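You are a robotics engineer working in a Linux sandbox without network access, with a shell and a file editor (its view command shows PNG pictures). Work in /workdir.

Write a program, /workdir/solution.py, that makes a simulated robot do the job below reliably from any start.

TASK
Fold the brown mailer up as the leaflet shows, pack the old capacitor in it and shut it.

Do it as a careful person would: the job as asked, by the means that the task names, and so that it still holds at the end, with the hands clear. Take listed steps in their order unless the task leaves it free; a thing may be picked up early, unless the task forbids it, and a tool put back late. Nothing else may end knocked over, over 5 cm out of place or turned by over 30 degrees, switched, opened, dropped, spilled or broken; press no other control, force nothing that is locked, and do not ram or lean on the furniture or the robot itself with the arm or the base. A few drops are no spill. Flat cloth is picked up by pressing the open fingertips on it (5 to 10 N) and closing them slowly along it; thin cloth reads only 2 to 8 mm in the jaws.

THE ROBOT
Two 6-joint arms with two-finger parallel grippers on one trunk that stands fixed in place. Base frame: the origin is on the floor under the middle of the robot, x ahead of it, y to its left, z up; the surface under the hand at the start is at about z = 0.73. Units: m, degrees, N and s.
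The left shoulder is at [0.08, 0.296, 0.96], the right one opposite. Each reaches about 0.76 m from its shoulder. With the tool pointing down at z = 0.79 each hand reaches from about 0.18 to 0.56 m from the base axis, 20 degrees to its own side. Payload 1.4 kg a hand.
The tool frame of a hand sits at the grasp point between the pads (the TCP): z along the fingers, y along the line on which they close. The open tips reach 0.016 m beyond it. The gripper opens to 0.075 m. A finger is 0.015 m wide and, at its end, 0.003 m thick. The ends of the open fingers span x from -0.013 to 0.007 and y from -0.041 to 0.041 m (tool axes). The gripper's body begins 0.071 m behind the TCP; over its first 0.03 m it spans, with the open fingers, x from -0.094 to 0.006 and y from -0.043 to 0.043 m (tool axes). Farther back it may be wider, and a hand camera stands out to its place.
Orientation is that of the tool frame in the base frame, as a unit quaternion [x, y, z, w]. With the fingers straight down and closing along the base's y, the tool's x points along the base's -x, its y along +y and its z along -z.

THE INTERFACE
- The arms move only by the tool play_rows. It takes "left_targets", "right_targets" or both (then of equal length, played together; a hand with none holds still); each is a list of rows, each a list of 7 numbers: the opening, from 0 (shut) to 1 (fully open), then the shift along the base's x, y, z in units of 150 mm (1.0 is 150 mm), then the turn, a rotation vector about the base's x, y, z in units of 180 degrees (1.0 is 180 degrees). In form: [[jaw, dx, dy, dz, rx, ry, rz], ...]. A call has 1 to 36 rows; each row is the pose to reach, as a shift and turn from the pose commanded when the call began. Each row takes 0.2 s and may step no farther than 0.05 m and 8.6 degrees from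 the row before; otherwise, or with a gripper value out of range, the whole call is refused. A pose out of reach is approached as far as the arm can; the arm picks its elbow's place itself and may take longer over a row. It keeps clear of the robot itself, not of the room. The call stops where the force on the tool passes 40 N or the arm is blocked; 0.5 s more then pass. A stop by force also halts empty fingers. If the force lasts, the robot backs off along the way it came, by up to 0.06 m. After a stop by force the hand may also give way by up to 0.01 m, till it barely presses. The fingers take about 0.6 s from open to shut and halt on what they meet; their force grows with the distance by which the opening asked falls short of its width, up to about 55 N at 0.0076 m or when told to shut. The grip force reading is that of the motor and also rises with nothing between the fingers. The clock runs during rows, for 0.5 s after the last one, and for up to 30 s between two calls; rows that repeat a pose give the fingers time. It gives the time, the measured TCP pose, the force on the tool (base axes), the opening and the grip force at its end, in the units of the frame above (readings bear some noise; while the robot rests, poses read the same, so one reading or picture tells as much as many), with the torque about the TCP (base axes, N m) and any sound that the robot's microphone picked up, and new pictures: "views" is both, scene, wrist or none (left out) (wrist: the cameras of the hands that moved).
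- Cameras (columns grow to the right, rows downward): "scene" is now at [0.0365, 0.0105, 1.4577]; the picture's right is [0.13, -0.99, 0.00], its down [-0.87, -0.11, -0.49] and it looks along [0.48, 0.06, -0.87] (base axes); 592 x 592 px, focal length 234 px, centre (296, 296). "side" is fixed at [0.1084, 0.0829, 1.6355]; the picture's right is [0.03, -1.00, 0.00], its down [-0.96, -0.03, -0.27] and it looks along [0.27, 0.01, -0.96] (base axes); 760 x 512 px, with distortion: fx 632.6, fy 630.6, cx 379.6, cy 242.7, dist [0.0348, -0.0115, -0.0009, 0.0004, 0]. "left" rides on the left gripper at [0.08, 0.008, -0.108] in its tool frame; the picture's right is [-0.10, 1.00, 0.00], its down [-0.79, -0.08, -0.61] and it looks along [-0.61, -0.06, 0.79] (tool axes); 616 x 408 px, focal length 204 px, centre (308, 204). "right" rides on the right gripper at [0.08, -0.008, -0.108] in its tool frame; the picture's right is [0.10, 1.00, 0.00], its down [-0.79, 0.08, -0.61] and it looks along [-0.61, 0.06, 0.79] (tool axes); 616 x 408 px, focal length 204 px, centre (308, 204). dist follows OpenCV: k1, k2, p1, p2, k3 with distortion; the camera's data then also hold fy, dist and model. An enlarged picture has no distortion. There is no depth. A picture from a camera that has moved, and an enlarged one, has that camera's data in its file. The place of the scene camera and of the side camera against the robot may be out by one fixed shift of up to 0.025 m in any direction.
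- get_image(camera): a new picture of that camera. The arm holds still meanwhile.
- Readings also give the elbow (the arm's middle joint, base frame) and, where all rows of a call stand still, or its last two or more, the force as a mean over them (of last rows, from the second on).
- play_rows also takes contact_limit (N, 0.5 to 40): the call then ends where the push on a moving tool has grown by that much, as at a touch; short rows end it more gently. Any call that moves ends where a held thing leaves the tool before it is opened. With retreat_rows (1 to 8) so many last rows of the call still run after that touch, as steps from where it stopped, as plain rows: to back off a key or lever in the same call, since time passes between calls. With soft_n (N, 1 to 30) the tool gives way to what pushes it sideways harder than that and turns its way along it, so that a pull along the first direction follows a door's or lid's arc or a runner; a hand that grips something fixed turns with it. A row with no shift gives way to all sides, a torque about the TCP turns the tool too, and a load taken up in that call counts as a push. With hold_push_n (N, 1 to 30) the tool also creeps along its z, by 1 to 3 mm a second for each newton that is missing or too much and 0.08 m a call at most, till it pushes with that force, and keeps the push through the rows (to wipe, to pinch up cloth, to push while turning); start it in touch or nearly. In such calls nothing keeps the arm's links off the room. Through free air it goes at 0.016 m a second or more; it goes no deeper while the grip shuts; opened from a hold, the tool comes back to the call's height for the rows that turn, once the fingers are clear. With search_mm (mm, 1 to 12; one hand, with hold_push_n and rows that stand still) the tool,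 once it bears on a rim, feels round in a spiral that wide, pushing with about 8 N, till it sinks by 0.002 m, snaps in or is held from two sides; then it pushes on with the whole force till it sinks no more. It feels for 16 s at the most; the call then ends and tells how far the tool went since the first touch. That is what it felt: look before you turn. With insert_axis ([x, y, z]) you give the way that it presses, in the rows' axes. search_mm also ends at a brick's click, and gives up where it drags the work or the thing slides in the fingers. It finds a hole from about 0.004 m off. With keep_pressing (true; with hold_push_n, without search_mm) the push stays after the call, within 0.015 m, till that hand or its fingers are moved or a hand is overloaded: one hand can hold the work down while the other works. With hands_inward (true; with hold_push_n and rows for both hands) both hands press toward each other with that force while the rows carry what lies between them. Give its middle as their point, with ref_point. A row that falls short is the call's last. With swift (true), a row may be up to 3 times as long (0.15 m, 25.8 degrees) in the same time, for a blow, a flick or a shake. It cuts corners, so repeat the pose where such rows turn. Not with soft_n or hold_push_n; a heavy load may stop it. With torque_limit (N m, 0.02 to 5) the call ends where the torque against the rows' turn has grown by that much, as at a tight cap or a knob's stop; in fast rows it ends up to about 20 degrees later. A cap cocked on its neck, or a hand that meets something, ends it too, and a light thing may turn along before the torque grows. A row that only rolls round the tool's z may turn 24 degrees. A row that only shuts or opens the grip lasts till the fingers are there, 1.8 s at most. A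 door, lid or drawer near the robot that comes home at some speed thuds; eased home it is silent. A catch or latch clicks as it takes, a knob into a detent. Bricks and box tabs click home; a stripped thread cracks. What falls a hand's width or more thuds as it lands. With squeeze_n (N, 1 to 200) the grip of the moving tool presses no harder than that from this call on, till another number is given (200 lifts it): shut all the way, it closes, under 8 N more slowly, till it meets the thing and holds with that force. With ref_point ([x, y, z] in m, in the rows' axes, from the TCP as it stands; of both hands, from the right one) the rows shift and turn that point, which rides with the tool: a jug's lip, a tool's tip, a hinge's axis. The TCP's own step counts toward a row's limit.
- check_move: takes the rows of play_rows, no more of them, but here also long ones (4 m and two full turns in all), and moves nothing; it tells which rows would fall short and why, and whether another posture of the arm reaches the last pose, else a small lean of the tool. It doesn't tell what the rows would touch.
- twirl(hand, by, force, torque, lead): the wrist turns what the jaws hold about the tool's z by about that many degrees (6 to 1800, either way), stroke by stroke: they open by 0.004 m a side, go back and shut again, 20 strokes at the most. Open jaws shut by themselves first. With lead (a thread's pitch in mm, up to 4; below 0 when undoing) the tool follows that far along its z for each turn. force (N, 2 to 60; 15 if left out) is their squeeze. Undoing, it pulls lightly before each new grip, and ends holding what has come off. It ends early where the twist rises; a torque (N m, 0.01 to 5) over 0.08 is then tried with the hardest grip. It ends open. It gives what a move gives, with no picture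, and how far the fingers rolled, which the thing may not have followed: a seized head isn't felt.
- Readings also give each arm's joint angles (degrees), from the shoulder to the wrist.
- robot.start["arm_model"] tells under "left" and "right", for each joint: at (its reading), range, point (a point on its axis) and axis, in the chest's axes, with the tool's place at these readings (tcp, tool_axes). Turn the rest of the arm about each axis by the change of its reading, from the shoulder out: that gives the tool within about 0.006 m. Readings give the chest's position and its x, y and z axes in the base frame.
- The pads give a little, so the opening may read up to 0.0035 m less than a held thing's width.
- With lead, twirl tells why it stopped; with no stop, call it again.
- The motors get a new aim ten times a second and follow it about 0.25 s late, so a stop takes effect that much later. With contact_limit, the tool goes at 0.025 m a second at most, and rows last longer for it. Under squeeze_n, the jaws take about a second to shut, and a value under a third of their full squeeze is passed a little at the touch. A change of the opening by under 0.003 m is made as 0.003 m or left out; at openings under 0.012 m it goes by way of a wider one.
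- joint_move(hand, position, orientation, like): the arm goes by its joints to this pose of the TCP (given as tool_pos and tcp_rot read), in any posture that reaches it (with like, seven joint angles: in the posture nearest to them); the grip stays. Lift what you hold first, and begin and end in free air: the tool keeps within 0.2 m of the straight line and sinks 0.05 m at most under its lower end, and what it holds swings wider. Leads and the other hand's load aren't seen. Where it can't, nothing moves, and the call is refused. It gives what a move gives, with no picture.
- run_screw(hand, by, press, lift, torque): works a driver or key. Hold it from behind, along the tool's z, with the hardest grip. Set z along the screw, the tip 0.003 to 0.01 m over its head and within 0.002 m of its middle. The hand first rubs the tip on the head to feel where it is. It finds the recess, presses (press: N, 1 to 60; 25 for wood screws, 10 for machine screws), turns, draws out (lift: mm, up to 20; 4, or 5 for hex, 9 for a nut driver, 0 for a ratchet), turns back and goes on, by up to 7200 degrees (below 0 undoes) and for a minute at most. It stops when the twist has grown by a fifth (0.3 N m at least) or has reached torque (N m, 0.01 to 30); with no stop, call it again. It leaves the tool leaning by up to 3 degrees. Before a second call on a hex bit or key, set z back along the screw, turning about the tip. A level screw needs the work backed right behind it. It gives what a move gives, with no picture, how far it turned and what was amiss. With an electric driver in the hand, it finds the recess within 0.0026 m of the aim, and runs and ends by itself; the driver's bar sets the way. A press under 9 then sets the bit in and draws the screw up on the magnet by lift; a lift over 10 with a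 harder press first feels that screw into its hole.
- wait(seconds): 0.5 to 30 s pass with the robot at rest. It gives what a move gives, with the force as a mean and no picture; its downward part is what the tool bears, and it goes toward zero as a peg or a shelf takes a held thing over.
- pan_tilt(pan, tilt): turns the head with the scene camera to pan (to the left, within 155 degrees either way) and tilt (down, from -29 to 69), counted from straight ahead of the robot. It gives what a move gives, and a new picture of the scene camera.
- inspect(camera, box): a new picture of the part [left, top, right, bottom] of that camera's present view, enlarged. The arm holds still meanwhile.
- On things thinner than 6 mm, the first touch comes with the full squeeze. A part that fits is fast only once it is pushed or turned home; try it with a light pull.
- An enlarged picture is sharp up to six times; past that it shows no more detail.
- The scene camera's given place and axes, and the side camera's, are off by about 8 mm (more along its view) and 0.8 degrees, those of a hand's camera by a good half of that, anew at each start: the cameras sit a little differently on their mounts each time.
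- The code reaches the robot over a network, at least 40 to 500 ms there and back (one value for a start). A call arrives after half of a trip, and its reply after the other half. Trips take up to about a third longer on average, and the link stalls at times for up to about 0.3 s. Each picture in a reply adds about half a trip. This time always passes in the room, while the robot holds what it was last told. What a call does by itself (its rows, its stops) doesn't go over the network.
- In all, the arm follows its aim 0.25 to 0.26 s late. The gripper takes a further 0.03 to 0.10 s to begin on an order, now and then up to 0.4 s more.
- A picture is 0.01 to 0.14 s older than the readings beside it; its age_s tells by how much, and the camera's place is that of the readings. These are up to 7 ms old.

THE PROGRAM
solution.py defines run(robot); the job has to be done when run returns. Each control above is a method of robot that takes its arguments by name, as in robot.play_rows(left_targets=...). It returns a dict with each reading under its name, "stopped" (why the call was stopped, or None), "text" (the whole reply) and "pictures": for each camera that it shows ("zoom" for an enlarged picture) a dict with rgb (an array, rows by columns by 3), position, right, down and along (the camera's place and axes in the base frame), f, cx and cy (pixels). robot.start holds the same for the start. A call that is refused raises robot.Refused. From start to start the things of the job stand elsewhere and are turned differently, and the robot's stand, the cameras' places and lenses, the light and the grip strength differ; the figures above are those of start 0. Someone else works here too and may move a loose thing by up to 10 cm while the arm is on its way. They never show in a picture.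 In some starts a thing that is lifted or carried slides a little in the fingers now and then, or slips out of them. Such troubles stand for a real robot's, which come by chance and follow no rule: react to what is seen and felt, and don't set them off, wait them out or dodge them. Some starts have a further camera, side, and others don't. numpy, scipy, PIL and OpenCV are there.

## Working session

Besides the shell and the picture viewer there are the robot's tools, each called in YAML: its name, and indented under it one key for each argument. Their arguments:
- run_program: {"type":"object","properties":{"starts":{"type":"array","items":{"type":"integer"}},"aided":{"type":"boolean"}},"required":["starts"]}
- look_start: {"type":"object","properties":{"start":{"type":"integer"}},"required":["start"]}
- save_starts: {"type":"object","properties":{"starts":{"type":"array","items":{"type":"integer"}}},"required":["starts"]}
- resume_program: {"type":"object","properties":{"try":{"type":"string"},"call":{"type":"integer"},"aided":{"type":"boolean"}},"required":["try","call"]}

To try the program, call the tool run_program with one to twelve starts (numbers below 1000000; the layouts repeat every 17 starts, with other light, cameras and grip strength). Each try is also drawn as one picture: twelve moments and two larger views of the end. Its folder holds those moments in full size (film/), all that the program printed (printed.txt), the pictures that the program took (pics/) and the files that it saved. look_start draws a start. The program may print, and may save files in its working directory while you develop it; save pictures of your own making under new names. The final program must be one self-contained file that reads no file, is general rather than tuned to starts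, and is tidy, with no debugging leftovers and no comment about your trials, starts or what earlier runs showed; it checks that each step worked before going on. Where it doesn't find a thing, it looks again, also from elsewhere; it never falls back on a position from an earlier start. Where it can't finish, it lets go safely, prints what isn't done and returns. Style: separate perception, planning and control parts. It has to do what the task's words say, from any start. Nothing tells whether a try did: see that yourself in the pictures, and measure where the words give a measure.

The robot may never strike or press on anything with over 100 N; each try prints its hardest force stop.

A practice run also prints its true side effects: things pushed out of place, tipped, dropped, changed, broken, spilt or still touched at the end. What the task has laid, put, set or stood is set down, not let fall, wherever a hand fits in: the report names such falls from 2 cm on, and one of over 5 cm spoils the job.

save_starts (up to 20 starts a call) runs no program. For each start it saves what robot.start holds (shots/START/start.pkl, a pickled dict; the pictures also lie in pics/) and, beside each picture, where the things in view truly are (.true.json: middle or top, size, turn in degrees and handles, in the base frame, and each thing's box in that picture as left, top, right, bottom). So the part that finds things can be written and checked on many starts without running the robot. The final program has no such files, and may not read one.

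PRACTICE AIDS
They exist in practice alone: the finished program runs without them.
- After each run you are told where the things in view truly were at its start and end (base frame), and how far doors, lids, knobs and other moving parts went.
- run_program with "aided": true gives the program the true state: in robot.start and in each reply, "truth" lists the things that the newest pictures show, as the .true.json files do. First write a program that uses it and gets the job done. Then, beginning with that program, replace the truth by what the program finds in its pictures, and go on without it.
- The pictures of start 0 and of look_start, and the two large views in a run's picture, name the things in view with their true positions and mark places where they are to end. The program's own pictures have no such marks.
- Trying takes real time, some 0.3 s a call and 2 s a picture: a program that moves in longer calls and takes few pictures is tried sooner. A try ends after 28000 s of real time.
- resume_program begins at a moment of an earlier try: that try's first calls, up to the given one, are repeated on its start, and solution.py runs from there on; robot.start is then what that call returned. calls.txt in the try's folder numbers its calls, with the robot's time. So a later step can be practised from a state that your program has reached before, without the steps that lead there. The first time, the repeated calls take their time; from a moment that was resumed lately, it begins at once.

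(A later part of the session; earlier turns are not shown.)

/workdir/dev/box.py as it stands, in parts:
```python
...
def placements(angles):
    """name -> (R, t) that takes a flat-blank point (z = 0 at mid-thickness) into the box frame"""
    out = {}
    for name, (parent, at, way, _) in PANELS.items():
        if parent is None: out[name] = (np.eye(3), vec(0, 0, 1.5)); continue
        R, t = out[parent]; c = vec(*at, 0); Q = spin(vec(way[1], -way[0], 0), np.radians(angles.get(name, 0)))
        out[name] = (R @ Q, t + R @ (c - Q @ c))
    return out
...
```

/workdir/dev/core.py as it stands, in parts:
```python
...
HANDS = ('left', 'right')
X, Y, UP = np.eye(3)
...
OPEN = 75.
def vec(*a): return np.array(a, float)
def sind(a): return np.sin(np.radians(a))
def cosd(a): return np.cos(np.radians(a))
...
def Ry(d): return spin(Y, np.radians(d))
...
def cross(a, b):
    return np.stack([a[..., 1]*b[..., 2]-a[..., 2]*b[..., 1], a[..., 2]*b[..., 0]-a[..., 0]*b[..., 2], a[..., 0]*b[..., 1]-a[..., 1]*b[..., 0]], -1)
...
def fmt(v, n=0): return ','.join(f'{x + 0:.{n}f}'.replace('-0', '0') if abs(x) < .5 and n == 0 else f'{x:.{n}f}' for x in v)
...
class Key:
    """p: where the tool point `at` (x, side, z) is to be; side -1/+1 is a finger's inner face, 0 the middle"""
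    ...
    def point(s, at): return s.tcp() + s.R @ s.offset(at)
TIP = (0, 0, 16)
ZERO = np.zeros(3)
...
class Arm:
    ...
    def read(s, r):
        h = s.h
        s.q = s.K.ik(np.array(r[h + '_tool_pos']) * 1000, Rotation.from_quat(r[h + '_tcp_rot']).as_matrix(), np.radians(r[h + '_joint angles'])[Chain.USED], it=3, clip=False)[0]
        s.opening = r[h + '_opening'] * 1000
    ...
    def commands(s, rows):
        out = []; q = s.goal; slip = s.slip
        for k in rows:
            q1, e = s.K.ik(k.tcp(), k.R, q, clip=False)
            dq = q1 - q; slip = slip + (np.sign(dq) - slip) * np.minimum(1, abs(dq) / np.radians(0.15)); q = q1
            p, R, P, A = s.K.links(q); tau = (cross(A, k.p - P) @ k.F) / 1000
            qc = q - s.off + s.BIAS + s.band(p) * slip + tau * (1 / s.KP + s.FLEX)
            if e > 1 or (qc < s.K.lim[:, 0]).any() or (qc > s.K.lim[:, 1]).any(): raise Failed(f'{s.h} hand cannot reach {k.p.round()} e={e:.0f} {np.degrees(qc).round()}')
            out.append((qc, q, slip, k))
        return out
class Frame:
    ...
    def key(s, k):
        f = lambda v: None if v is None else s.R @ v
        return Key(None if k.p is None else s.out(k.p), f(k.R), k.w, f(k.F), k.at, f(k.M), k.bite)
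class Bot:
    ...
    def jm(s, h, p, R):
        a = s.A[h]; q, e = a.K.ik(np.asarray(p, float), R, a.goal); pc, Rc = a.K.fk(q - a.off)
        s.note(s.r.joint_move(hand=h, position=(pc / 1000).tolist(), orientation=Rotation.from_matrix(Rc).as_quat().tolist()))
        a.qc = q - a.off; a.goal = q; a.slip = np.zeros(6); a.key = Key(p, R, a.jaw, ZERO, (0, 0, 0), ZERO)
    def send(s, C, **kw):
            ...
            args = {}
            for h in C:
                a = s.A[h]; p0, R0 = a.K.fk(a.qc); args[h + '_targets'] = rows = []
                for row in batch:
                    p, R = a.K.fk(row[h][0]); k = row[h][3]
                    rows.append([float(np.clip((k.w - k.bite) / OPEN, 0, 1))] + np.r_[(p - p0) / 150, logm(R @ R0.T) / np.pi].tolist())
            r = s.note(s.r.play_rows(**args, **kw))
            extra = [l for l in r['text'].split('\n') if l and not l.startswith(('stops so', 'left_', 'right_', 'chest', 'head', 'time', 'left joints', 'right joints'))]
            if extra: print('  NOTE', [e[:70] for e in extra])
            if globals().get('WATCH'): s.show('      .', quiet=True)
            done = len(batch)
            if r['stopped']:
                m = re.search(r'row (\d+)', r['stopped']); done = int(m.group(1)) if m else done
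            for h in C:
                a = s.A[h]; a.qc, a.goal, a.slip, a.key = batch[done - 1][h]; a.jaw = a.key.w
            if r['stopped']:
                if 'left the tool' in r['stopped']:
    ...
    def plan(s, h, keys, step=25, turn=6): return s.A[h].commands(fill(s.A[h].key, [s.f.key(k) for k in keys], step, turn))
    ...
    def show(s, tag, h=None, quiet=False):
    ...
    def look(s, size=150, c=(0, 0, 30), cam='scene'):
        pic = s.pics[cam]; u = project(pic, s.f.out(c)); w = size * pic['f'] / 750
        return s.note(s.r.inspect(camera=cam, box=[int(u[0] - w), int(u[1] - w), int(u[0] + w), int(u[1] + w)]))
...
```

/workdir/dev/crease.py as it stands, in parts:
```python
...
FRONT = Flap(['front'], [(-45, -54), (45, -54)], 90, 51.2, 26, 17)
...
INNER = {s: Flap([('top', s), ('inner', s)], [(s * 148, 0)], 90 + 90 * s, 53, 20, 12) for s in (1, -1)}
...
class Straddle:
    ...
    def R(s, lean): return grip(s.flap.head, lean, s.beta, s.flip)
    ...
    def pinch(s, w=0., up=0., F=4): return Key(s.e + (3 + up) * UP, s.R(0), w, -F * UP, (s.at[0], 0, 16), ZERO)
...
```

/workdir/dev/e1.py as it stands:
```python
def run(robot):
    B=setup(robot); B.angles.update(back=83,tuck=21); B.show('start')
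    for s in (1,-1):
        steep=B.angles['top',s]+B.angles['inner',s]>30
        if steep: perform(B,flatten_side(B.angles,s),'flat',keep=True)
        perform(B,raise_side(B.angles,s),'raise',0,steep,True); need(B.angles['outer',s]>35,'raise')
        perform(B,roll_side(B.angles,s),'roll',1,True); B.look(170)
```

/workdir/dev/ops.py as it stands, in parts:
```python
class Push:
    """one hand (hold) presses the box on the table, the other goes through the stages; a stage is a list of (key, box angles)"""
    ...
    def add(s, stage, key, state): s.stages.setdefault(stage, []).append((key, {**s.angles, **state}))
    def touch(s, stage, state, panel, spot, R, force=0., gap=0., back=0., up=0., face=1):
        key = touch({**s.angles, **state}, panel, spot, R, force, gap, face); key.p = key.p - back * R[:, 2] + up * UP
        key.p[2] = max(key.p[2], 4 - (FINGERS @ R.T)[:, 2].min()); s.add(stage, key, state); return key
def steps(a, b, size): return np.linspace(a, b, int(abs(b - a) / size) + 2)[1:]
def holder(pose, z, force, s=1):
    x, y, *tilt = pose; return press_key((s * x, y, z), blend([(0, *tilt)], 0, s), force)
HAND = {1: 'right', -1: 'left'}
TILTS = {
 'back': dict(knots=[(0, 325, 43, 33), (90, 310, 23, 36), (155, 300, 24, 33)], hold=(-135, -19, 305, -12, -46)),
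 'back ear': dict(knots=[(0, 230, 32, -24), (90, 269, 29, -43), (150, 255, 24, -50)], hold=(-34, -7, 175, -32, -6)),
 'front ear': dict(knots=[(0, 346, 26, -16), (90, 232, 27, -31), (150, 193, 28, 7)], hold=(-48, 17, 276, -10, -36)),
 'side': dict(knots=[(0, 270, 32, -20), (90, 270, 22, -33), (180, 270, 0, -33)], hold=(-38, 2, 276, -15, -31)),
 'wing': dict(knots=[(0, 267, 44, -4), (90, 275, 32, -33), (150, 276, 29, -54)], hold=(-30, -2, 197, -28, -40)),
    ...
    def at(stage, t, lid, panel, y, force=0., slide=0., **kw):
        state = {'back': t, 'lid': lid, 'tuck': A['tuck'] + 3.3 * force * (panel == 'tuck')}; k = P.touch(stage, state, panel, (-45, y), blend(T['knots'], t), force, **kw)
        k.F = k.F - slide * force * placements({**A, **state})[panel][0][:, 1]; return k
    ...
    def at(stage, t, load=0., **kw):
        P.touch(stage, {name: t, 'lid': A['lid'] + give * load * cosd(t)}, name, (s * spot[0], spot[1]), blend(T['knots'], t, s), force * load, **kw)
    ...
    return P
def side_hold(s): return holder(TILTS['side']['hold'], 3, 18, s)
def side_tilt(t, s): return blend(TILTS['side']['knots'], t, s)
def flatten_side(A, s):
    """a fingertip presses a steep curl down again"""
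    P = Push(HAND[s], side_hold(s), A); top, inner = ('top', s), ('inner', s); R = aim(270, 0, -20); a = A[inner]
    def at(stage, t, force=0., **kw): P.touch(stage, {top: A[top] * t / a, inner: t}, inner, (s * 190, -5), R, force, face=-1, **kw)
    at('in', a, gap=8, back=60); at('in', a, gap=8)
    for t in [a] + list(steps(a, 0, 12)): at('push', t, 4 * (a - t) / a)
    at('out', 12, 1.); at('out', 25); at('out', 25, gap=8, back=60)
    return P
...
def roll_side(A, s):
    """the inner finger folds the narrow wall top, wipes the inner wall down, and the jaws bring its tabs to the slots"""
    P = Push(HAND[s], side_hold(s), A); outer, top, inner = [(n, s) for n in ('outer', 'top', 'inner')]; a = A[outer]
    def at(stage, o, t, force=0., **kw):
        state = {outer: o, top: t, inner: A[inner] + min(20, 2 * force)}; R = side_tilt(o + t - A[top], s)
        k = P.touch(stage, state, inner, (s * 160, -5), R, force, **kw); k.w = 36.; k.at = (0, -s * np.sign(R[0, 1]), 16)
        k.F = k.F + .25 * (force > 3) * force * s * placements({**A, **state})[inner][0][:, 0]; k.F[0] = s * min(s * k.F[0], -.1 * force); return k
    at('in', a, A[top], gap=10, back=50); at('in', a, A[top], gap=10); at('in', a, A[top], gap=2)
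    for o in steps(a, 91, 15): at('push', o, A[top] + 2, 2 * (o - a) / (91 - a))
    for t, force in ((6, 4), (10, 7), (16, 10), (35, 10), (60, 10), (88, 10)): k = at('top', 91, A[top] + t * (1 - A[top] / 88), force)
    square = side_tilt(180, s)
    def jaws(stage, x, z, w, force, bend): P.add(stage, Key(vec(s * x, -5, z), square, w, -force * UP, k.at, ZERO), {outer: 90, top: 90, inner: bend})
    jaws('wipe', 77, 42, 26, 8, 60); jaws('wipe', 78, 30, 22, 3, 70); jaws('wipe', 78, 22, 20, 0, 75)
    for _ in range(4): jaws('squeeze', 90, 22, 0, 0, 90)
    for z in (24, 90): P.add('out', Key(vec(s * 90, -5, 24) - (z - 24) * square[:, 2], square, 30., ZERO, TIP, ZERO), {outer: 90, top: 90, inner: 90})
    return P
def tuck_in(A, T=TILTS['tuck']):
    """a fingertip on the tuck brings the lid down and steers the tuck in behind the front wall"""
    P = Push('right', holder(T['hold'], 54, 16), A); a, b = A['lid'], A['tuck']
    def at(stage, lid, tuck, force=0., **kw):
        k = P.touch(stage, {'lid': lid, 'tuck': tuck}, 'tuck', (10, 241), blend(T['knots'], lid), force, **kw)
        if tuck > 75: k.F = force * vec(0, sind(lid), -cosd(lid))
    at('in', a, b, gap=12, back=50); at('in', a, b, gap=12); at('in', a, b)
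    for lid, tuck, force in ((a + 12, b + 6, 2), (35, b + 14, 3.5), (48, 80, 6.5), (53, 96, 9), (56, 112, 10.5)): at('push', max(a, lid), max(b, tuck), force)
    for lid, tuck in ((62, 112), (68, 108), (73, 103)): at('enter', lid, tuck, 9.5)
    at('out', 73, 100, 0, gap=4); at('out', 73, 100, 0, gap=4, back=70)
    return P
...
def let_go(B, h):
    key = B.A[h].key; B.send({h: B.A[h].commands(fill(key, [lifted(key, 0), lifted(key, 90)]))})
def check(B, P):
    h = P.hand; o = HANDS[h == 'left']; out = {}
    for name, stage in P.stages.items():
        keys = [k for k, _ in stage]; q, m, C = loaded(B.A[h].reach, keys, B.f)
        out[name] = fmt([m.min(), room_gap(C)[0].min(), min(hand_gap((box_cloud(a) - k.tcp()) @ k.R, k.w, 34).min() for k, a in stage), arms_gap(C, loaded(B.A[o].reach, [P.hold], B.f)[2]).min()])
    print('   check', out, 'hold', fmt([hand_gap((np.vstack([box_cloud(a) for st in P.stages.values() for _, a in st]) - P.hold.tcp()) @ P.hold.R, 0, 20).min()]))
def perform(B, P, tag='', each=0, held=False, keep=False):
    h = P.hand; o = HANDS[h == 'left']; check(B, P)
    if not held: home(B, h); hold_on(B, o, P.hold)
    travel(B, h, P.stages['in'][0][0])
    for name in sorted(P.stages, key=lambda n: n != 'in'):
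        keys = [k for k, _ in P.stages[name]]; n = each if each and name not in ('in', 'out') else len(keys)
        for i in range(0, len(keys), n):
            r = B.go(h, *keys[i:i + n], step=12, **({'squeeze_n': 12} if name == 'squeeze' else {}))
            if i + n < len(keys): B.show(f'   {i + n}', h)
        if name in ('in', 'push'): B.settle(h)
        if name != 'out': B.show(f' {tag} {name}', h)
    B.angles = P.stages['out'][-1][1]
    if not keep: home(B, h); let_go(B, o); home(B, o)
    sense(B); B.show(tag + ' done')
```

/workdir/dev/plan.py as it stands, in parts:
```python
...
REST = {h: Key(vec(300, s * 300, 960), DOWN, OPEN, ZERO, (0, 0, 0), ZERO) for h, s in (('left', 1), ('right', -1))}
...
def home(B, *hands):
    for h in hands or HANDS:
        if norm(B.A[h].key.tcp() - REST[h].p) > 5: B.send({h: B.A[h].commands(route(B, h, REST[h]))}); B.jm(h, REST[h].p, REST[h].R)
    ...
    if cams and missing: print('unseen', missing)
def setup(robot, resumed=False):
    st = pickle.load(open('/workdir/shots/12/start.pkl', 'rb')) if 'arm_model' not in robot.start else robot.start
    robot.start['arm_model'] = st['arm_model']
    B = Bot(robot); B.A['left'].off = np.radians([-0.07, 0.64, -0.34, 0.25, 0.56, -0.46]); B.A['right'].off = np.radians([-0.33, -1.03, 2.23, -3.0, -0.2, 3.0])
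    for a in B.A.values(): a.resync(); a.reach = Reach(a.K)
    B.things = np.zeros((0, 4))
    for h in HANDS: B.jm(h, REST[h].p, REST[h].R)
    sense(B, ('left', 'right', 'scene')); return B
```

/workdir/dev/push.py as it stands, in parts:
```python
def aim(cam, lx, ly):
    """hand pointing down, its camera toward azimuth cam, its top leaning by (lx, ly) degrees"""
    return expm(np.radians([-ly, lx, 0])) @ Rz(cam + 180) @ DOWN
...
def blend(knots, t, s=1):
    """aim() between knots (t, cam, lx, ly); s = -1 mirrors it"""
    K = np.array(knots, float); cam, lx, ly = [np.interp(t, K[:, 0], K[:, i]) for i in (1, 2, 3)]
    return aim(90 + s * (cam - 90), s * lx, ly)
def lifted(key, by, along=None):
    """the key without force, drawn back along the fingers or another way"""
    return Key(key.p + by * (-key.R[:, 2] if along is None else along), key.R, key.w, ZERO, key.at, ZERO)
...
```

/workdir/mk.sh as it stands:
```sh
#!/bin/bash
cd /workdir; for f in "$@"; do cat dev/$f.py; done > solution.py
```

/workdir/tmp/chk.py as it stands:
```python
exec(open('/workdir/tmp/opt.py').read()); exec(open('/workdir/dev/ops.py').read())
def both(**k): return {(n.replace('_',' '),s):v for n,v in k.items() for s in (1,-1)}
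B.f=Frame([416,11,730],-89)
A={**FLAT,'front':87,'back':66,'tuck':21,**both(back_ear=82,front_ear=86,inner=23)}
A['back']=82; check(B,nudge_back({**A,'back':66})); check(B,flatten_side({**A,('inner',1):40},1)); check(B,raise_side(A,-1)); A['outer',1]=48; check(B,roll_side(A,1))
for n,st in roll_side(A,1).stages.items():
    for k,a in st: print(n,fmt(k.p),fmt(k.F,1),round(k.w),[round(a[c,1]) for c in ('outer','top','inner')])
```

```bash
cd /workdir
python3 - <<'E'
s=open('dev/core.py').read()
s=s.replace("tau = (cross(A, k.p - P) @ k.F) / 1000\n","tau = (cross(A, k.p - P) @ k.F + (0 if k.M is None else A @ k.M)) / 1000\n")
s=s.replace("            if extra: print(","            if 'click' in r['text']: print('  CLICK')\n            if extra: print(")
open('dev/core.py','w').write(s)
s=open('dev/plan.py').read()
s=s.replace("def setup(robot, resumed=False):","def setup(robot, keep=False):").replace("    for h in HANDS: B.jm(h, REST[h].p, REST[h].R)\n","    for h in () if keep else HANDS: B.jm(h, REST[h].p, REST[h].R)\n")
s+='''def adopt(B, h, key):
    a = B.A[h]; a.qc, a.goal, a.slip, a.key = a.commands([B.f.key(key)])[0]; a.jaw = a.key.w
'''
open('dev/plan.py','w').write(s)
s=open('dev/ops.py').read()
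a=s.index("    for t, force in ((6, 4)"); b=s.index("def tuck_in(")
s=s[:a]+'''    for t, force in ((6, 4), (10, 7), (16, 10), (35, 10), (55, 10)): k = at('top', 91, A[top] + t * (1 - A[top] / 88), force)
    k.w = 27.; ly = TILTS['side']['knots'][-1][3]
    def jaws(stage, x, z, lean, w, force, bend, shut=False, M=0.):
        P.add(stage, Key(vec(s * x, -5, z), Ry(s * lean) @ aim(270, 0, ly), w, -force * UP, k.at, -s * M * Y, w * shut), {outer: 90, top: 90, inner: bend})
    jaws('crimp', 78, 53, 28, 20, 9, 45, True)
    for _ in range(4): jaws('crimp', 80, 48, 28, 17, 7, 55, True)
    jaws('wipe', 77, 43, 14, 22, 3, 60); jaws('wipe', 77, 33, 0, 22, 2, 70); jaws('wipe', 77, 30, -3, 22, 0, 75)
    for _ in range(4): jaws('squeeze', 84.8, 30, -3, 11, 1, 90, True)
    for lean, M in ((6, 400), (11, 800), (16, 1000), (21, 1000)): jaws('rock', 84.8, 54 - (23 + 10 * sind(lean)) / cosd(lean), -lean, (10 + 23 * sind(lean)) / cosd(lean), 6, 90, True, M)
    jaws('out', 76, 28, -12, 36, 0, 90); jaws('out', 75, 28, 0, 30, 0, 90); P.add('out', lifted(P.stages['out'][-1][0], 65), {outer: 90, top: 90, inner: 90})
    return P
'''+s[b:]
s=s.replace("**({'squeeze_n': 12} if name == 'squeeze' else {})","**({'squeeze_n': SQUEEZE[name]} if name in SQUEEZE else {})")
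s=s.replace("def perform(","SQUEEZE = {'crimp': 16, 'squeeze': 14, 'rock': 40}\ndef perform(")
s=s.replace("(0, 270, 32, -20), (90, 270, 22, -33), (180, 270, 0, -33)]","(0, 270, 32, -20), (90, 270, 24, -30), (180, 270, 26, -30)]")
s=s.replace("n = each if each and name not in ('in', 'out') else len(keys)","n = each if each and name not in ('in', 'out', 'push', 'squeeze', 'crimp') else len(keys)")
open('dev/ops.py','w').write(s)
open('dev/e1.py','w').write('''def run(robot):
    B=setup(robot,True); B.angles.update({'back':83,'tuck':21,('outer',-1):48,('top',-1):1,('inner',-1):24}); B.show('start'); s=-1
    adopt(B,'right',side_hold(s))
    perform(B,roll_side(B.angles,s),'roll',1,True); B.look(170)
''')
E
./mk.sh core box plan crease push acts ops e1; python3 tmp/chk.py | sed -n '4p;15,40p'
```

```text
   check {'in': '41,84,3,180', 'push': '44,96,10,126', 'top': '34,92,19,108', 'crimp': '35,83,12,106', 'wipe': '37,78,5,50', 'squeeze': '37,78,4,52', 'rock': '28,72,3,-7', 'out': '41,75,11,24'} hold 11
top 77,-5,61 -1.0,0.0,-10.3 27 [91, 55, 43]
crimp 78,-5,53 -0.0,-0.0,-9.0 20 [90, 90, 45]
crimp 80,-5,48 -0.0,-0.0,-7.0 17 [90, 90, 55]
crimp 80,-5,48 -0.0,-0.0,-7.0 17 [90, 90, 55]
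crimp 80,-5,48 -0.0,-0.0,-7.0 17 [90, 90, 55]
crimp 80,-5,48 -0.0,-0.0,-7.0 17 [90, 90, 55]
wipe 77,-5,43 -0.0,-0.0,-3.0 22 [90, 90, 60]
wipe 77,-5,33 -0.0,-0.0,-2.0 22 [90, 90, 70]
wipe 77,-5,30 0.0,0.0,0.0 22 [90, 90, 75]
squeeze 85,-5,30 -0.0,-0.0,-1.0 11 [90, 90, 90]
squeeze 85,-5,30 -0.0,-0.0,-1.0 11 [90, 90, 90]
squeeze 85,-5,30 -0.0,-0.0,-1.0 11 [90, 90, 90]
squeeze 85,-5,30 -0.0,-0.0,-1.0 11 [90, 90, 90]
rock 85,-5,30 -0.0,-0.0,-6.0 12 [90, 90, 90]
rock 85,-5,29 -0.0,-0.0,-6.0 15 [90, 90, 90]
rock 85,-5,27 -0.0,-0.0,-6.0 17 [90, 90, 90]
rock 85,-5,26 -0.0,-0.0,-6.0 20 [90, 90, 90]
out 76,-5,28 0.0,0.0,0.0 36 [90, 90, 90]
out 75,-5,28 0.0,0.0,0.0 30 [90, 90, 90]
out 75,-37,84 0.0,0.0,0.0 30 [90, 90, 90]
```

```bash
cd /workdir && python3 - <<'E'
s=open('dev/ops.py').read()
s=s.replace("        for i in range(0, len(keys), n):\n","        if name == 'rock': let_go(B, o); home(B, o); o = None\n        for i in range(0, len(keys), n):\n")
s=s.replace("if not keep: home(B, h); let_go(B, o); home(B, o)","if not keep: home(B, h)\n    if o and not keep: let_go(B, o); home(B, o)")
s=s.replace("/ cosd(lean), 6, 90, True, M)","/ cosd(lean), 4 + M / 170, 90, True, M)").replace("(21, 1000)): jaws","(21, 1000), (26, 1000)): jaws")
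open('dev/ops.py','w').write(s)
E
./mk.sh core box plan crease push acts ops e1
```

```text
(no output)
```

resume_program:
  try: "050_start12"
  call: 331
  aided: true

```text
start 12: the program ran to its end; ended at 749 s after 35 calls; force stops 0; side effects: none; picture: runs/051_start12/film.png
truly, at the start (base frame, m): brown mailer middle [0.408, -0.046, 0.731], turned -96.0 degrees; old capacitor middle [0.505, -0.298, 0.746], turned -76.0 degrees; brown mailer inside top [0.412, -0.046, 0.733], turned -96.0 degrees; brown mailer left front ear middle [0.343, 0.076, 0.731], turned to -0.0 degrees (shut 90.0, open 0.0); brown mailer left outer wall middle [0.421, 0.073, 0.731], turned to -0.0 degrees (shut 90.0, open 0.0); brown mailer front wall middle [0.329, -0.037, 0.731], turned to 0.0 degrees (shut 90.0, open 0.0); brown mailer left wall top middle [0.424, 0.101, 0.731], turned to 0.0 degrees (shut 90.0, open 0.0); brown mailer left inner wall middle [0.427, 0.129, 0.731], turned to 0.0 degrees (shut 90.0, open 0.0); brown mailer left back ear middle [0.498, 0.059, 0.731], turned to 0.0 degrees (shut 90.0, open 0.0); brown mailer right inner wall middle [0.389, -0.221, 0.731], turned to 0.0 degrees (shut 90.0, open 0.0); brown mailer right front ear middle [0.318, -0.15, 0.731], turned to -0.0 degrees (shut 90.0, open 0.0); brown mailer right wall top middle [0.392, -0.193, 0.731], turned to 0.0 degrees (shut 90.0, open 0.0); brown mailer back wall middle [0.487, -0.054, 0.731], turned to -0.0 degrees (shut 90.0, open 0.0); brown mailer right outer wall middle [0.395, -0.164, 0.731], turned to -0.0 degrees (shut 90.0, open 0.0); brown mailer right back ear middle [0.473, -0.167, 0.731], turned to 0.0 degrees (shut 90.0, open 0.0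); brown mailer left lid wing middle [0.577, 0.037, 0.731], turned to 0.0 degrees (shut 90.0, open 0.0)
truly, at the end (base frame, m): brown mailer middle [0.396, 0.024, 0.731], turned -89.0 degrees; old capacitor middle [0.33, -0.373, 0.746], turned 0.0 degrees; brown mailer inside top [0.4, 0.024, 0.733], turned -89.0 degrees; brown mailer left wall top middle [0.393, 0.149, 0.775], turned to 30.4 degrees (shut 90.0, open 0.0); brown mailer left inner wall middle [0.394, 0.126, 0.787], turned to 77.2 degrees (shut 90.0, open 0.0); brown mailer left lid wing middle [0.466, 0.126, 0.835], turned to 0.0 degrees (shut 90.0, open 0.0); brown mailer left front ear middle [0.359, 0.115, 0.759], turned to 85.4 degrees (shut 90.0, open 0.0); brown mailer left outer wall middle [0.393, 0.133, 0.752], turned to 52.3 degrees (shut 90.0, open 0.0); brown mailer right inner wall middle [0.399, -0.118, 0.77], turned to 85.6 degrees (shut 90.0, open 0.0); brown mailer left back ear middle [0.429, 0.118, 0.759], turned to 81.1 degrees (shut 90.0, open 0.0); brown mailer right wall top middle [0.399, -0.122, 0.744], turned to 7.3 degrees (shut 90.0, open 0.0); brown mailer right lid wing middle [0.47, -0.075, 0.835], turned to 1.4 degrees (shut 90.0, open 0.0); brown mailer right front ear middle [0.363, -0.068, 0.759], turned to 86.8 degrees (shut 90.0, open 0.0); brown mailer right outer wall middle [0.399, -0.094, 0.737], turned to 13.1 degrees (shut 90.0, open 0.0); brown mailer tuck flap middle [0.472, 0.026, 0.906], turned to 21.3 degrees (shut 90.0, open 0.0); brown mailer right back ear middle [0.433, -0.068, 0.759], turned to 82.7 degrees (shut 90.0, open 0.0)
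truly, parts that move: brown mailer left front ear turns from 90 (shut) to 0 (open) degrees: -0 at the start, -0 to 104.5 on the way, 85.4 at the end; brown mailer left outer wall turns from 90 (shut) to 0 (open) degrees: -0 at the start, -0 to 92.5 on the way, 52.3 at the end; brown mailer front wall turns from 90 (shut) to 0 (open) degrees: 0 at the start, 0 to 82.1 on the way, 80.7 at the end; brown mailer left wall top turns from 90 (shut) to 0 (open) degrees: 0 at the start, 0 to 59.8 on the way, 30.4 at the end; brown mailer left inner wall turns from 90 (shut) to 0 (open) degrees: 0 at the start, 0 to 132.3 on the way, 77.2 at the end; brown mailer left back ear turns from 90 (shut) to 0 (open) degrees: 0 at the start, 0 to 102.6 on the way, 81.1 at the end; brown mailer right inner wall turns from 90 (shut) to 0 (open) degrees: 0 at the start, 0 to 154.2 on the way, 85.6 at the end; brown mailer right front ear turns from 90 (shut) to 0 (open) degrees: -0 at the start, -0 to 90.7 on the way, 86.8 at the end
unseen ['tuck flap', 'left back ear', 'left lid wing']
start | bw=81 fw=80 lfe=85 liw=24 low=48 rbe=83 rfe=87 riw=86 row=12 rwt=7 @701
   check {'in': '38,85,4,179', 'push': '41,97,10,126', 'top': '35,92,19,108', 'crimp': '35,83,12,106', 'wipe': '40,78,5,49', 'squeeze': '39,78,4,52', 'rock': '26,69,3,-21', 'out': '41,75,11,24'} hold 11
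 roll in p -143,-1,54 e 0,4,4 F 3,2,-4 w 36 | lbe=81 @708
 roll push p -89,-6,73 e 2,-1,4 F 4,3,-6 w 36 | lbe=90 lfe=90 liw=26 low=90 lwt=4 @713
   1 p -86,-6,74 e 4,-1,4 F 5,2,-6 w 36 | liw=30 lwt=6 @714
   2 p -81,-7,73 e 7,-2,4 F 6,1,-6 w 36 | lbe=96 lfe=96 liw=37 lwt=9 @715
   3 p -75,-10,69 e 9,-5,2 F 6,0,-8 w 36 | lbe=103 lfe=104 liw=46 low=92 lwt=14 @716
   4 p -74,-9,66 e 7,-4,2 F 4,1,-11 w 36 | bw=79 lbe=97 lfe=99 liw=60 lwt=16 @717
 roll top p -80,-9,53 e -3,-4,-7 F 1,0,-10 w 27 | lbe=88 lfe=88 liw=114 low=86 @718
 roll crimp p -82,-9,47 e -2,-4,-1 F 0,1,-8 w 15 | liw=132 low=90 lwt=13 @720
   1 p -76,-13,43 e 1,-8,0 F 1,3,-9 w 22 | liw=128 lwt=11 @722
   2 p -73,-12,37 e 4,-7,4 F -1,1,-3 w 22 | liw=132 lwt=13 @723
 roll wipe p -73,-13,35 e 4,-8,5 F -1,1,-2 w 22 | lbe=90 @724
 roll squeeze p -76,-11,35 e 9,-6,5 F -1,2,-3 w 20 | lwt=18 @726
   1 p -80,-8,36 e 5,-3,7 F -2,1,-6 w 14 | liw=127 lwt=37 tf=21 @734
   2 p -85,-8,36 e 0,-3,7 F -4,-1,-5 w 11 | bw=81 liw=124 lwt=54 @736
   3 p -83,-9,35 e 2,-4,8 F -4,-1,-3 w 12 | liw=121 lwt=59 @736
   4 p -83,-9,35 e 1,-4,10 F -4,-1,-3 w 14 |  @738
 roll rock p -84,-9,36 e 1,-4,12 F -4,0,-4 w 15 |  @739
roll done | lbe=81 lfe=85 liw=77 low=52 lwt=30 @748
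```

```bash
cd /workdir
python3 - <<'E'
s=open('dev/ops.py').read()
s=s.replace("def tuck_in(",'''def seat_side(A, s):
    """the end of the fingers pushes the rolled side shut by its ridge and presses the ridge flat"""
    P = Push(HAND[s], holder((-45, 2, 276, -18, -31), 3, 16, s), A); outer, top, inner = [(n, s) for n in ('outer', 'top', 'inner')]; a, b = A[outer], A[top]
    def at(stage, o, t, lean, fx=0., fz=0., back=0.):
        state = {outer: o, top: t}; Q, c = placements({**A, **state})[top]; R = blend([(0, 350, lean, -8)], 0, s)
        P.add(stage, Key(c + Q @ vec(s * 151.2, -12, 0) - (2 + back) * R[:, 2], R, 0., vec(-s * fx, 0, -fz), TIP, ZERO), state)
    for back in (50, 10, 3): at('in', a, b, 40, back=back)
    for t in (0, .33, .66, 1): at('push', a + (91 - a) * t, b, 40 - 18 * t, 1 + 1.8 * t, 1 + t)
    for t, lean, fx, fz in ((b, 20, 4, 7), (b + 5, 16, 7, 13), (b + 20, 10, 8, 19), (75, 4, 5, 22), (90, 0, 3, 24), (90, -3, 3, 28)): at('seat', 91, t, lean, fx, fz)
    at('out', 90, 90, 0, 1, 6); at('out', 90, 90, 0); at('out', 90, 90, 10, back=60)
    return P
def tuck_in(''')
open('dev/ops.py','w').write(s)
open('dev/e1.py','w').write('''def run(robot):
    B=setup(robot); B.angles.update({'back':81,'tuck':21}); B.show('start'); s=-1
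    perform(B,seat_side(B.angles,s),'seat',1); B.look(170)
''')
E
./mk.sh core box plan crease push acts ops e1; echo "A.update({('outer',1):52,('top',1):30,('inner',1):77}); check(B,seat_side(A,1))" >> tmp/chk.py; python3 tmp/chk.py | tail -1; tail -3 runs/051_start12/calls.txt
```

```text
   check {'in': '31,72,35,146', 'push': '32,70,28,78', 'seat': '11,128,28,25', 'out': '23,134,28,34'} hold 4
364 747.5 s wait
365 747.8 s get_image
366 748.3 s inspect
```

resume_program:
  try: "051_start12"
  call: 365
  aided: true

```text
start 12: the program ran to its end; ended at 798 s after 30 calls; force stops 0; side effects: none; picture: runs/052_start12/film.png
truly, at the start (base frame, m): brown mailer middle [0.408, -0.046, 0.731], turned -96.0 degrees; old capacitor middle [0.505, -0.298, 0.746], turned -76.0 degrees; brown mailer inside top [0.412, -0.046, 0.733], turned -96.0 degrees; brown mailer left front ear middle [0.343, 0.076, 0.731], turned to -0.0 degrees (shut 90.0, open 0.0); brown mailer left outer wall middle [0.421, 0.073, 0.731], turned to -0.0 degrees (shut 90.0, open 0.0); brown mailer front wall middle [0.329, -0.037, 0.731], turned to 0.0 degrees (shut 90.0, open 0.0); brown mailer left wall top middle [0.424, 0.101, 0.731], turned to 0.0 degrees (shut 90.0, open 0.0); brown mailer left inner wall middle [0.427, 0.129, 0.731], turned to 0.0 degrees (shut 90.0, open 0.0); brown mailer left back ear middle [0.498, 0.059, 0.731], turned to 0.0 degrees (shut 90.0, open 0.0); brown mailer right inner wall middle [0.389, -0.221, 0.731], turned to 0.0 degrees (shut 90.0, open 0.0); brown mailer right front ear middle [0.318, -0.15, 0.731], turned to -0.0 degrees (shut 90.0, open 0.0); brown mailer right wall top middle [0.392, -0.193, 0.731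], turned to 0.0 degrees (shut 90.0, open 0.0); brown mailer back wall middle [0.487, -0.054, 0.731], turned to -0.0 degrees (shut 90.0, open 0.0); brown mailer right outer wall middle [0.395, -0.164, 0.731], turned to -0.0 degrees (shut 90.0, open 0.0); brown mailer right back ear middle [0.473, -0.167, 0.731], turned to 0.0 degrees (shut 90.0, open 0.0); brown mailer left lid wing middle [0.577, 0.037, 0.731], turned to 0.0 degrees (shut 90.0, open 0.0)
truly, at the end (base frame, m): brown mailer middle [0.396, 0.024, 0.731], turned -89.0 degrees; old capacitor middle [0.33, -0.373, 0.746], turned 0.0 degrees; brown mailer inside top [0.4, 0.024, 0.733], turned -89.0 degrees; brown mailer left wall top middle [0.393, 0.15, 0.775], turned to 30.6 degrees (shut 90.0, open 0.0); brown mailer left inner wall middle [0.393, 0.127, 0.787], turned to 77.2 degrees (shut 90.0, open 0.0); brown mailer left lid wing middle [0.464, 0.126, 0.835], turned to -0.9 degrees (shut 90.0, open 0.0); brown mailer left front ear middle [0.359, 0.117, 0.759], turned to 81.4 degrees (shut 90.0, open 0.0); brown mailer left outer wall middle [0.393, 0.133, 0.751], turned to 50.8 degrees (shut 90.0, open 0.0); brown mailer right inner wall middle [0.399, -0.12, 0.767], turned to 85.6 degrees (shut 90.0, open 0.0); brown mailer left back ear middle [0.428, 0.117, 0.759], turned to 84.9 degrees (shut 90.0, open 0.0); brown mailer right wall top middle [0.399, -0.123, 0.742], turned to 7.3 degrees (shut 90.0, open 0.0); brown mailer right lid wing middle [0.468, -0.075, 0.835], turned to 1.4 degrees (shut 90.0, open 0.0); brown mailer right front ear middle [0.363, -0.068, 0.759], turned to 86.8 degrees (shut 90.0, open 0.0); brown mailer tuck flap middle [0.469, 0.025, 0.907], turned to 21.3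 degrees (shut 90.0, open 0.0); brown mailer right outer wall middle [0.399, -0.095, 0.736], turned to 10.5 degrees (shut 90.0, open 0.0); brown mailer right back ear middle [0.433, -0.068, 0.759], turned to 83.1 degrees (shut 90.0, open 0.0)
truly, parts that move: brown mailer left front ear turns from 90 (shut) to 0 (open) degrees: -0 at the start, -0 to 104.5 on the way, 81.4 at the end; brown mailer left outer wall turns from 90 (shut) to 0 (open) degrees: -0 at the start, -0 to 92.5 on the way, 50.8 at the end; brown mailer front wall turns from 90 (shut) to 0 (open) degrees: 0 at the start, 0 to 81.2 on the way, 80.9 at the end; brown mailer left wall top turns from 90 (shut) to 0 (open) degrees: 0 at the start, 0 to 59.8 on the way, 30.6 at the end; brown mailer left inner wall turns from 90 (shut) to 0 (open) degrees: 0 at the start, 0 to 132.3 on the way, 77.2 at the end; brown mailer left back ear turns from 90 (shut) to 0 (open) degrees: 0 at the start, 0 to 145.1 on the way, 84.9 at the end; brown mailer right inner wall turns from 90 (shut) to 0 (open) degrees: 0 at the start, 0 to 86.1 on the way, 85.6 at the end; brown mailer right front ear turns from 90 (shut) to 0 (open) degrees: -0 at the start, -0 to 87.2 on the way, 86.8 at the end
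unseen ['front wall', 'back wall', 'lid']
start | lbe=81 lfe=85 liw=77 low=52 lwt=30 rbe=83 rfe=87 riw=86 row=13 rwt=7 tf=21 @751
   check {'in': '30,72,35,145', 'push': '32,70,31,78', 'seat': '17,128,29,23', 'out': '29,134,29,34'} hold 14
 seat in p -129,-14,50 e 0,-2,-2 F 1,0,-1 | bw=80 fw=81 @768
 seat push p -91,-13,59 e -1,0,-1 F -1,0,0 | liw=83 low=48 @773
   1 p -78,-16,58 e 11,-4,-3 F 1,0,-5 | lbe=91 liw=84 low=56 lwt=33 @774
   2 p -60,-16,53 e 29,-4,-7 F 1,-1,-5 | bw=86 lbe=131 liw=83 low=75 @775
   3 p -55,-16,51 e 32,-4,-8 F 3,0,-13 | bw=92 lbe=145 lfe=87 low=80 row=10 @777
   4 p -54,-16,52 e 32,-3,-5 F 2,1,-18 | row=9 @778
   5 p -53,-15,52 e 32,-3,-3 F 0,1,-22 |  @779
 seat seat p -53,-16,51 e 33,-3,-4 F 1,1,-25 |  @780
seat done | bw=81 lbe=85 lfe=81 liw=77 low=51 lwt=31 row=10 @797
```

```bash
cd /workdir
python3 - <<'E'
s=open('dev/ops.py').read()
a=s.index("def flatten_side("); b=s.index("def tuck_in(")
s=s[:a]+'''def side_names(s): return [(n, s) for n in ('outer', 'top', 'inner')]
def across(s, lean, roll=0., tilt=-28): return Ry(s * lean) @ aim(270 + s * roll, 0, tilt)
def raise_side(A, s):
    """the jaws take the curled inner wall and stand the outer wall up by it"""
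    P = Push(HAND[s], side_hold(s), A); outer, top, inner = side_names(s); a = A[outer]; curl = A[top] + A[inner]; first = max(55, a + curl + 15)
    def at(stage, o, slope, force=0., w=0.):
        state = {outer: o, inner: slope - o - A[top]}; Q, t = placements({**A, **state})[inner]
        key = Key(t + Q @ vec(s * 176, -8, 0), across(s, 90 - slope, 0, -20), w, force * vec(-s * sind(o), 0, cosd(o)), TIP, ZERO); P.add(stage, key, state); return key
    Q, t = placements(A)[inner]; edge = t + Q @ vec(s * 204, -8, 0); R = across(s, 90 - first, 0, -20)
    low = vec(edge[0] + s * 10, -8, max(6, edge[2] - 22)); ready = Key(low + OPEN / 2 * vec(-s * sind(first), 0, cosd(first)), R, OPEN, ZERO, TIP, ZERO)
    for up in (70, 10, 0): P.add('in', lifted(ready, up, UP), {})
    for _ in range(3): at('pinch', a, first)
    for o in steps(a, 93, 15): at('push', o, first + (100 - first) * (o - a) / (93 - a), 2.6)
    at('out', 70, (150 + curl) / 2, 1); at('out', 50, 50 + curl); P.add('out', lifted(at('out', 50, 50 + curl, w=30), 55), {outer: 48})
    return P
def roll_side(A, s):
    """the inner finger rolls the side over the ears, the jaws squeeze it, and the outer finger swings onto its ridge to press the tabs home"""
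    P = Push(HAND[s], side_hold(s), A); outer, top, inner = side_names(s); a = A[outer]; side = -s * np.sign(across(s, 0)[0, 1]); y = -10
    curl = A[inner]; firm = min(curl / .6 + 11, curl + 35); r = np.clip(38 - .3 * curl, 22, 32)
    def at(stage, o, t, i, lean, force=0., w=30., **kw):
        k = P.touch(stage, {outer: o, top: t, inner: i}, inner, (s * (151 + r), y), across(s, lean), force, **kw); k.w = w; k.at = (0, side, 16)
    def jaws(stage, x, z, w, F=(0, 0), lean=0., roll=0., bend=(45, 125), bite=0.):
        key = Key(vec(s * x, y, z), across(s, lean, roll), w, vec(s * F[0], 0, F[1]), (6 * (roll > 0), side, 16), ZERO, bite)
        P.add(stage, key, {outer: 90, top: bend[0], inner: bend[1]}); return key
    for gap, back in ((10, 50), (10, 0), (2, 0)): at('in', a, A[top], curl, 26, gap=gap, back=back)
    for o in steps(a, 90, 15): u = (o - a) / (90 - a); at('push', o, A[top] + 7 * u, curl + (firm - curl) * .7 * u, 26, u * 85 / r)
    for i in steps(curl + (firm - curl) * .7, max(98, firm + 5), 12): at('roll', 90, A[top] + 10, i, 22, 105 / r, np.interp(i, (40, 65), (36, 56)))
    jaws('roll', 64, 40, 36, (1.5, -2), 4, bend=(15, 120)); jaws('roll', 72, 32, 25, (1, -1), -2, bend=(15, 135))
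    for _ in range(4): jaws('squeeze', 84, 32, 11, (0, -1), -3, bite=11)
    jaws('turn', 84.5, 34, 12, (3, 0), -3); jaws('turn', 84.5, 38, 24, (5, 0), -3); jaws('turn', 84.5, 40, 50, (5, 0), -3)
    for roll in (20, 40, 60, 81): last = jaws('turn', 84.5, 41, 50, (5, 0), -3, roll)
    spot = last.point((0, -side, 16)); lever = last.p - spot
    for z, force in ((57, 0), (55, 8), (54, 16), (53, 25), (53, 25)):
        F = vec(s * 5, 0, 0); P.add('press', Key(vec(*spot[:2], z), last.R, 50., F - force * UP, (0, -side, 16), cross(lever, F)), {outer: 90, top: 90, inner: 90})
    for x, z in ((0, 54), (-8, 64), (-8, 125)): P.add('out', Key(vec(spot[0] + s * x, spot[1] - .4 * (z - 54), z), last.R, 50., ZERO, (0, -side, 16), ZERO), {outer: 90, top: 90, inner: 90})
    return P
'''+s[b:]
s=s.replace("SQUEEZE = {'crimp': 16, 'squeeze': 14, 'rock': 40}","SQUEEZE = {'pinch': 20, 'squeeze': 45}")
s=s.replace("name not in ('in', 'out', 'push', 'squeeze', 'crimp')","name not in ('in', 'out', 'push', 'squeeze', 'pinch')")
s=s.replace("        if name == 'rock': let_go(B, o); home(B, o); o = None\n","")
s=s.replace("def side_tilt(t, s): return blend(TILTS['side']['knots'], t, s)\n","")
s=s.replace("def side_hold(s): return holder(TILTS['side']['hold'], 3, 18, s)","def side_hold(s): return holder((-42, 2, 276, -17, -31), 3, 16, s)")
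open('dev/ops.py','w').write(s)
open('dev/e1.py','w').write('''def run(robot):
    B=setup(robot); B.angles.update(back=83,tuck=21); B.show('start')
    for s in (1,-1):
        P=raise_side(B.angles,s); perform(B,P,'raise',keep=True)
        perform(B,roll_side(B.angles,s),'roll',3,True); B.look(170)
''')
s=open('tmp/chk.py').read()
s=s[:s.index("A['back']=82")]+'''A['back']=82; check(B,raise_side(A,-1)); A.update({('top',1):7,('inner',1):42}); check(B,raise_side(A,1)); A['outer',1]=48; check(B,roll_side(A,1)); A['outer',-1]=48;check(B,roll_side(A,-1))
for P in (raise_side({**A,('outer',-1):0},-1),roll_side(A,1)):
  for n,st in P.stages.items(): print(n,' '.join(fmt(k.p)+f'/{k.w:.0f}' for k,a in st))
'''
open('tmp/chk.py','w').write(s)
E
./mk.sh core box plan crease push acts ops e1; python3 tmp/chk.py
```

```text
   check {'in': '36,72,19,210', 'pinch': '37,67,2,202', 'push': '28,90,2,57', 'out': '36,136,2,115'} hold 7
   check {'in': '48,94,19,185', 'pinch': '48,82,2,184', 'push': '26,102,2,56', 'out': '29,140,2,78'} hold 7
   check {'in': '38,109,13,174', 'push': '43,106,18,107', 'roll': '36,85,4,58', 'squeeze': '37,84,5,61', 'turn': '30,86,5,9', 'press': '9,99,4,4', 'out': '46,100,5,3'} hold 7
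   check {'in': '35,107,6,188', 'push': '40,121,10,112', 'roll': '38,85,5,58', 'squeeze': '39,84,5,61', 'turn': '33,86,5,9', 'press': '10,99,4,4', 'out': '46,100,5,3'} hold 1
in -179,-8,98/75 -179,-8,38/75 -179,-8,28/75
pinch -165,-8,22/0 -165,-8,22/0 -165,-8,22/0
push -162,-8,37/0 -154,-8,50/0 -144,-8,62/0 -132,-8,72/0 -118,-8,79/0 -102,-8,83/0 -86,-8,84/0
out -115,-8,81/0 -138,-8,70/0 -138,-8,70/30 -153,-27,119/30
in 163,-33,112/30 144,-10,72/30 136,-10,71/30
push 111,-10,77/30 88,-10,76/30 68,-10,68/30
roll 66,-10,63/56 65,-10,58/56 66,-10,54/56 64,-10,40/36 72,-10,32/25
squeeze 84,-10,32/11 84,-10,32/11 84,-10,32/11 84,-10,32/11
turn 84,-10,34/12 84,-10,38/24 84,-10,40/50 84,-10,41/50 84,-10,41/50 84,-10,41/50 84,-10,41/50
press 85,34,57/50 85,34,55/50 85,34,54/50 85,34,53/50 85,34,53/50
out 85,34,54/50 77,30,64/50 77,6,125/50
```

```bash
cd /workdir && sed -i 's/holder((-42, 2, 276, -17, -31), 3, 16, s)/holder((-44, 2, 276, -19, -31), 3, 16, s)/' dev/ops.py && ./mk.sh core box plan crease push acts ops e1; python3 tmp/chk.py | head -4
```

```text
   check {'in': '36,72,19,215', 'pinch': '37,67,2,208', 'push': '28,90,2,65', 'out': '36,136,2,120'} hold 3
   check {'in': '48,94,19,191', 'pinch': '48,82,2,189', 'push': '26,102,2,64', 'out': '29,140,2,86'} hold 3
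   check {'in': '38,109,13,180', 'push': '43,106,18,113', 'roll': '36,85,4,63', 'squeeze': '37,84,5,66', 'turn': '30,86,5,14', 'press': '9,99,4,9', 'out': '46,100,5,8'} hold 3
   check {'in': '35,107,6,193', 'push': '40,121,10,117', 'roll': '38,85,5,63', 'squeeze': '39,84,5,66', 'turn': '33,86,5,14', 'press': '10,99,4,9', 'out': '46,100,5,8'} hold -4
```

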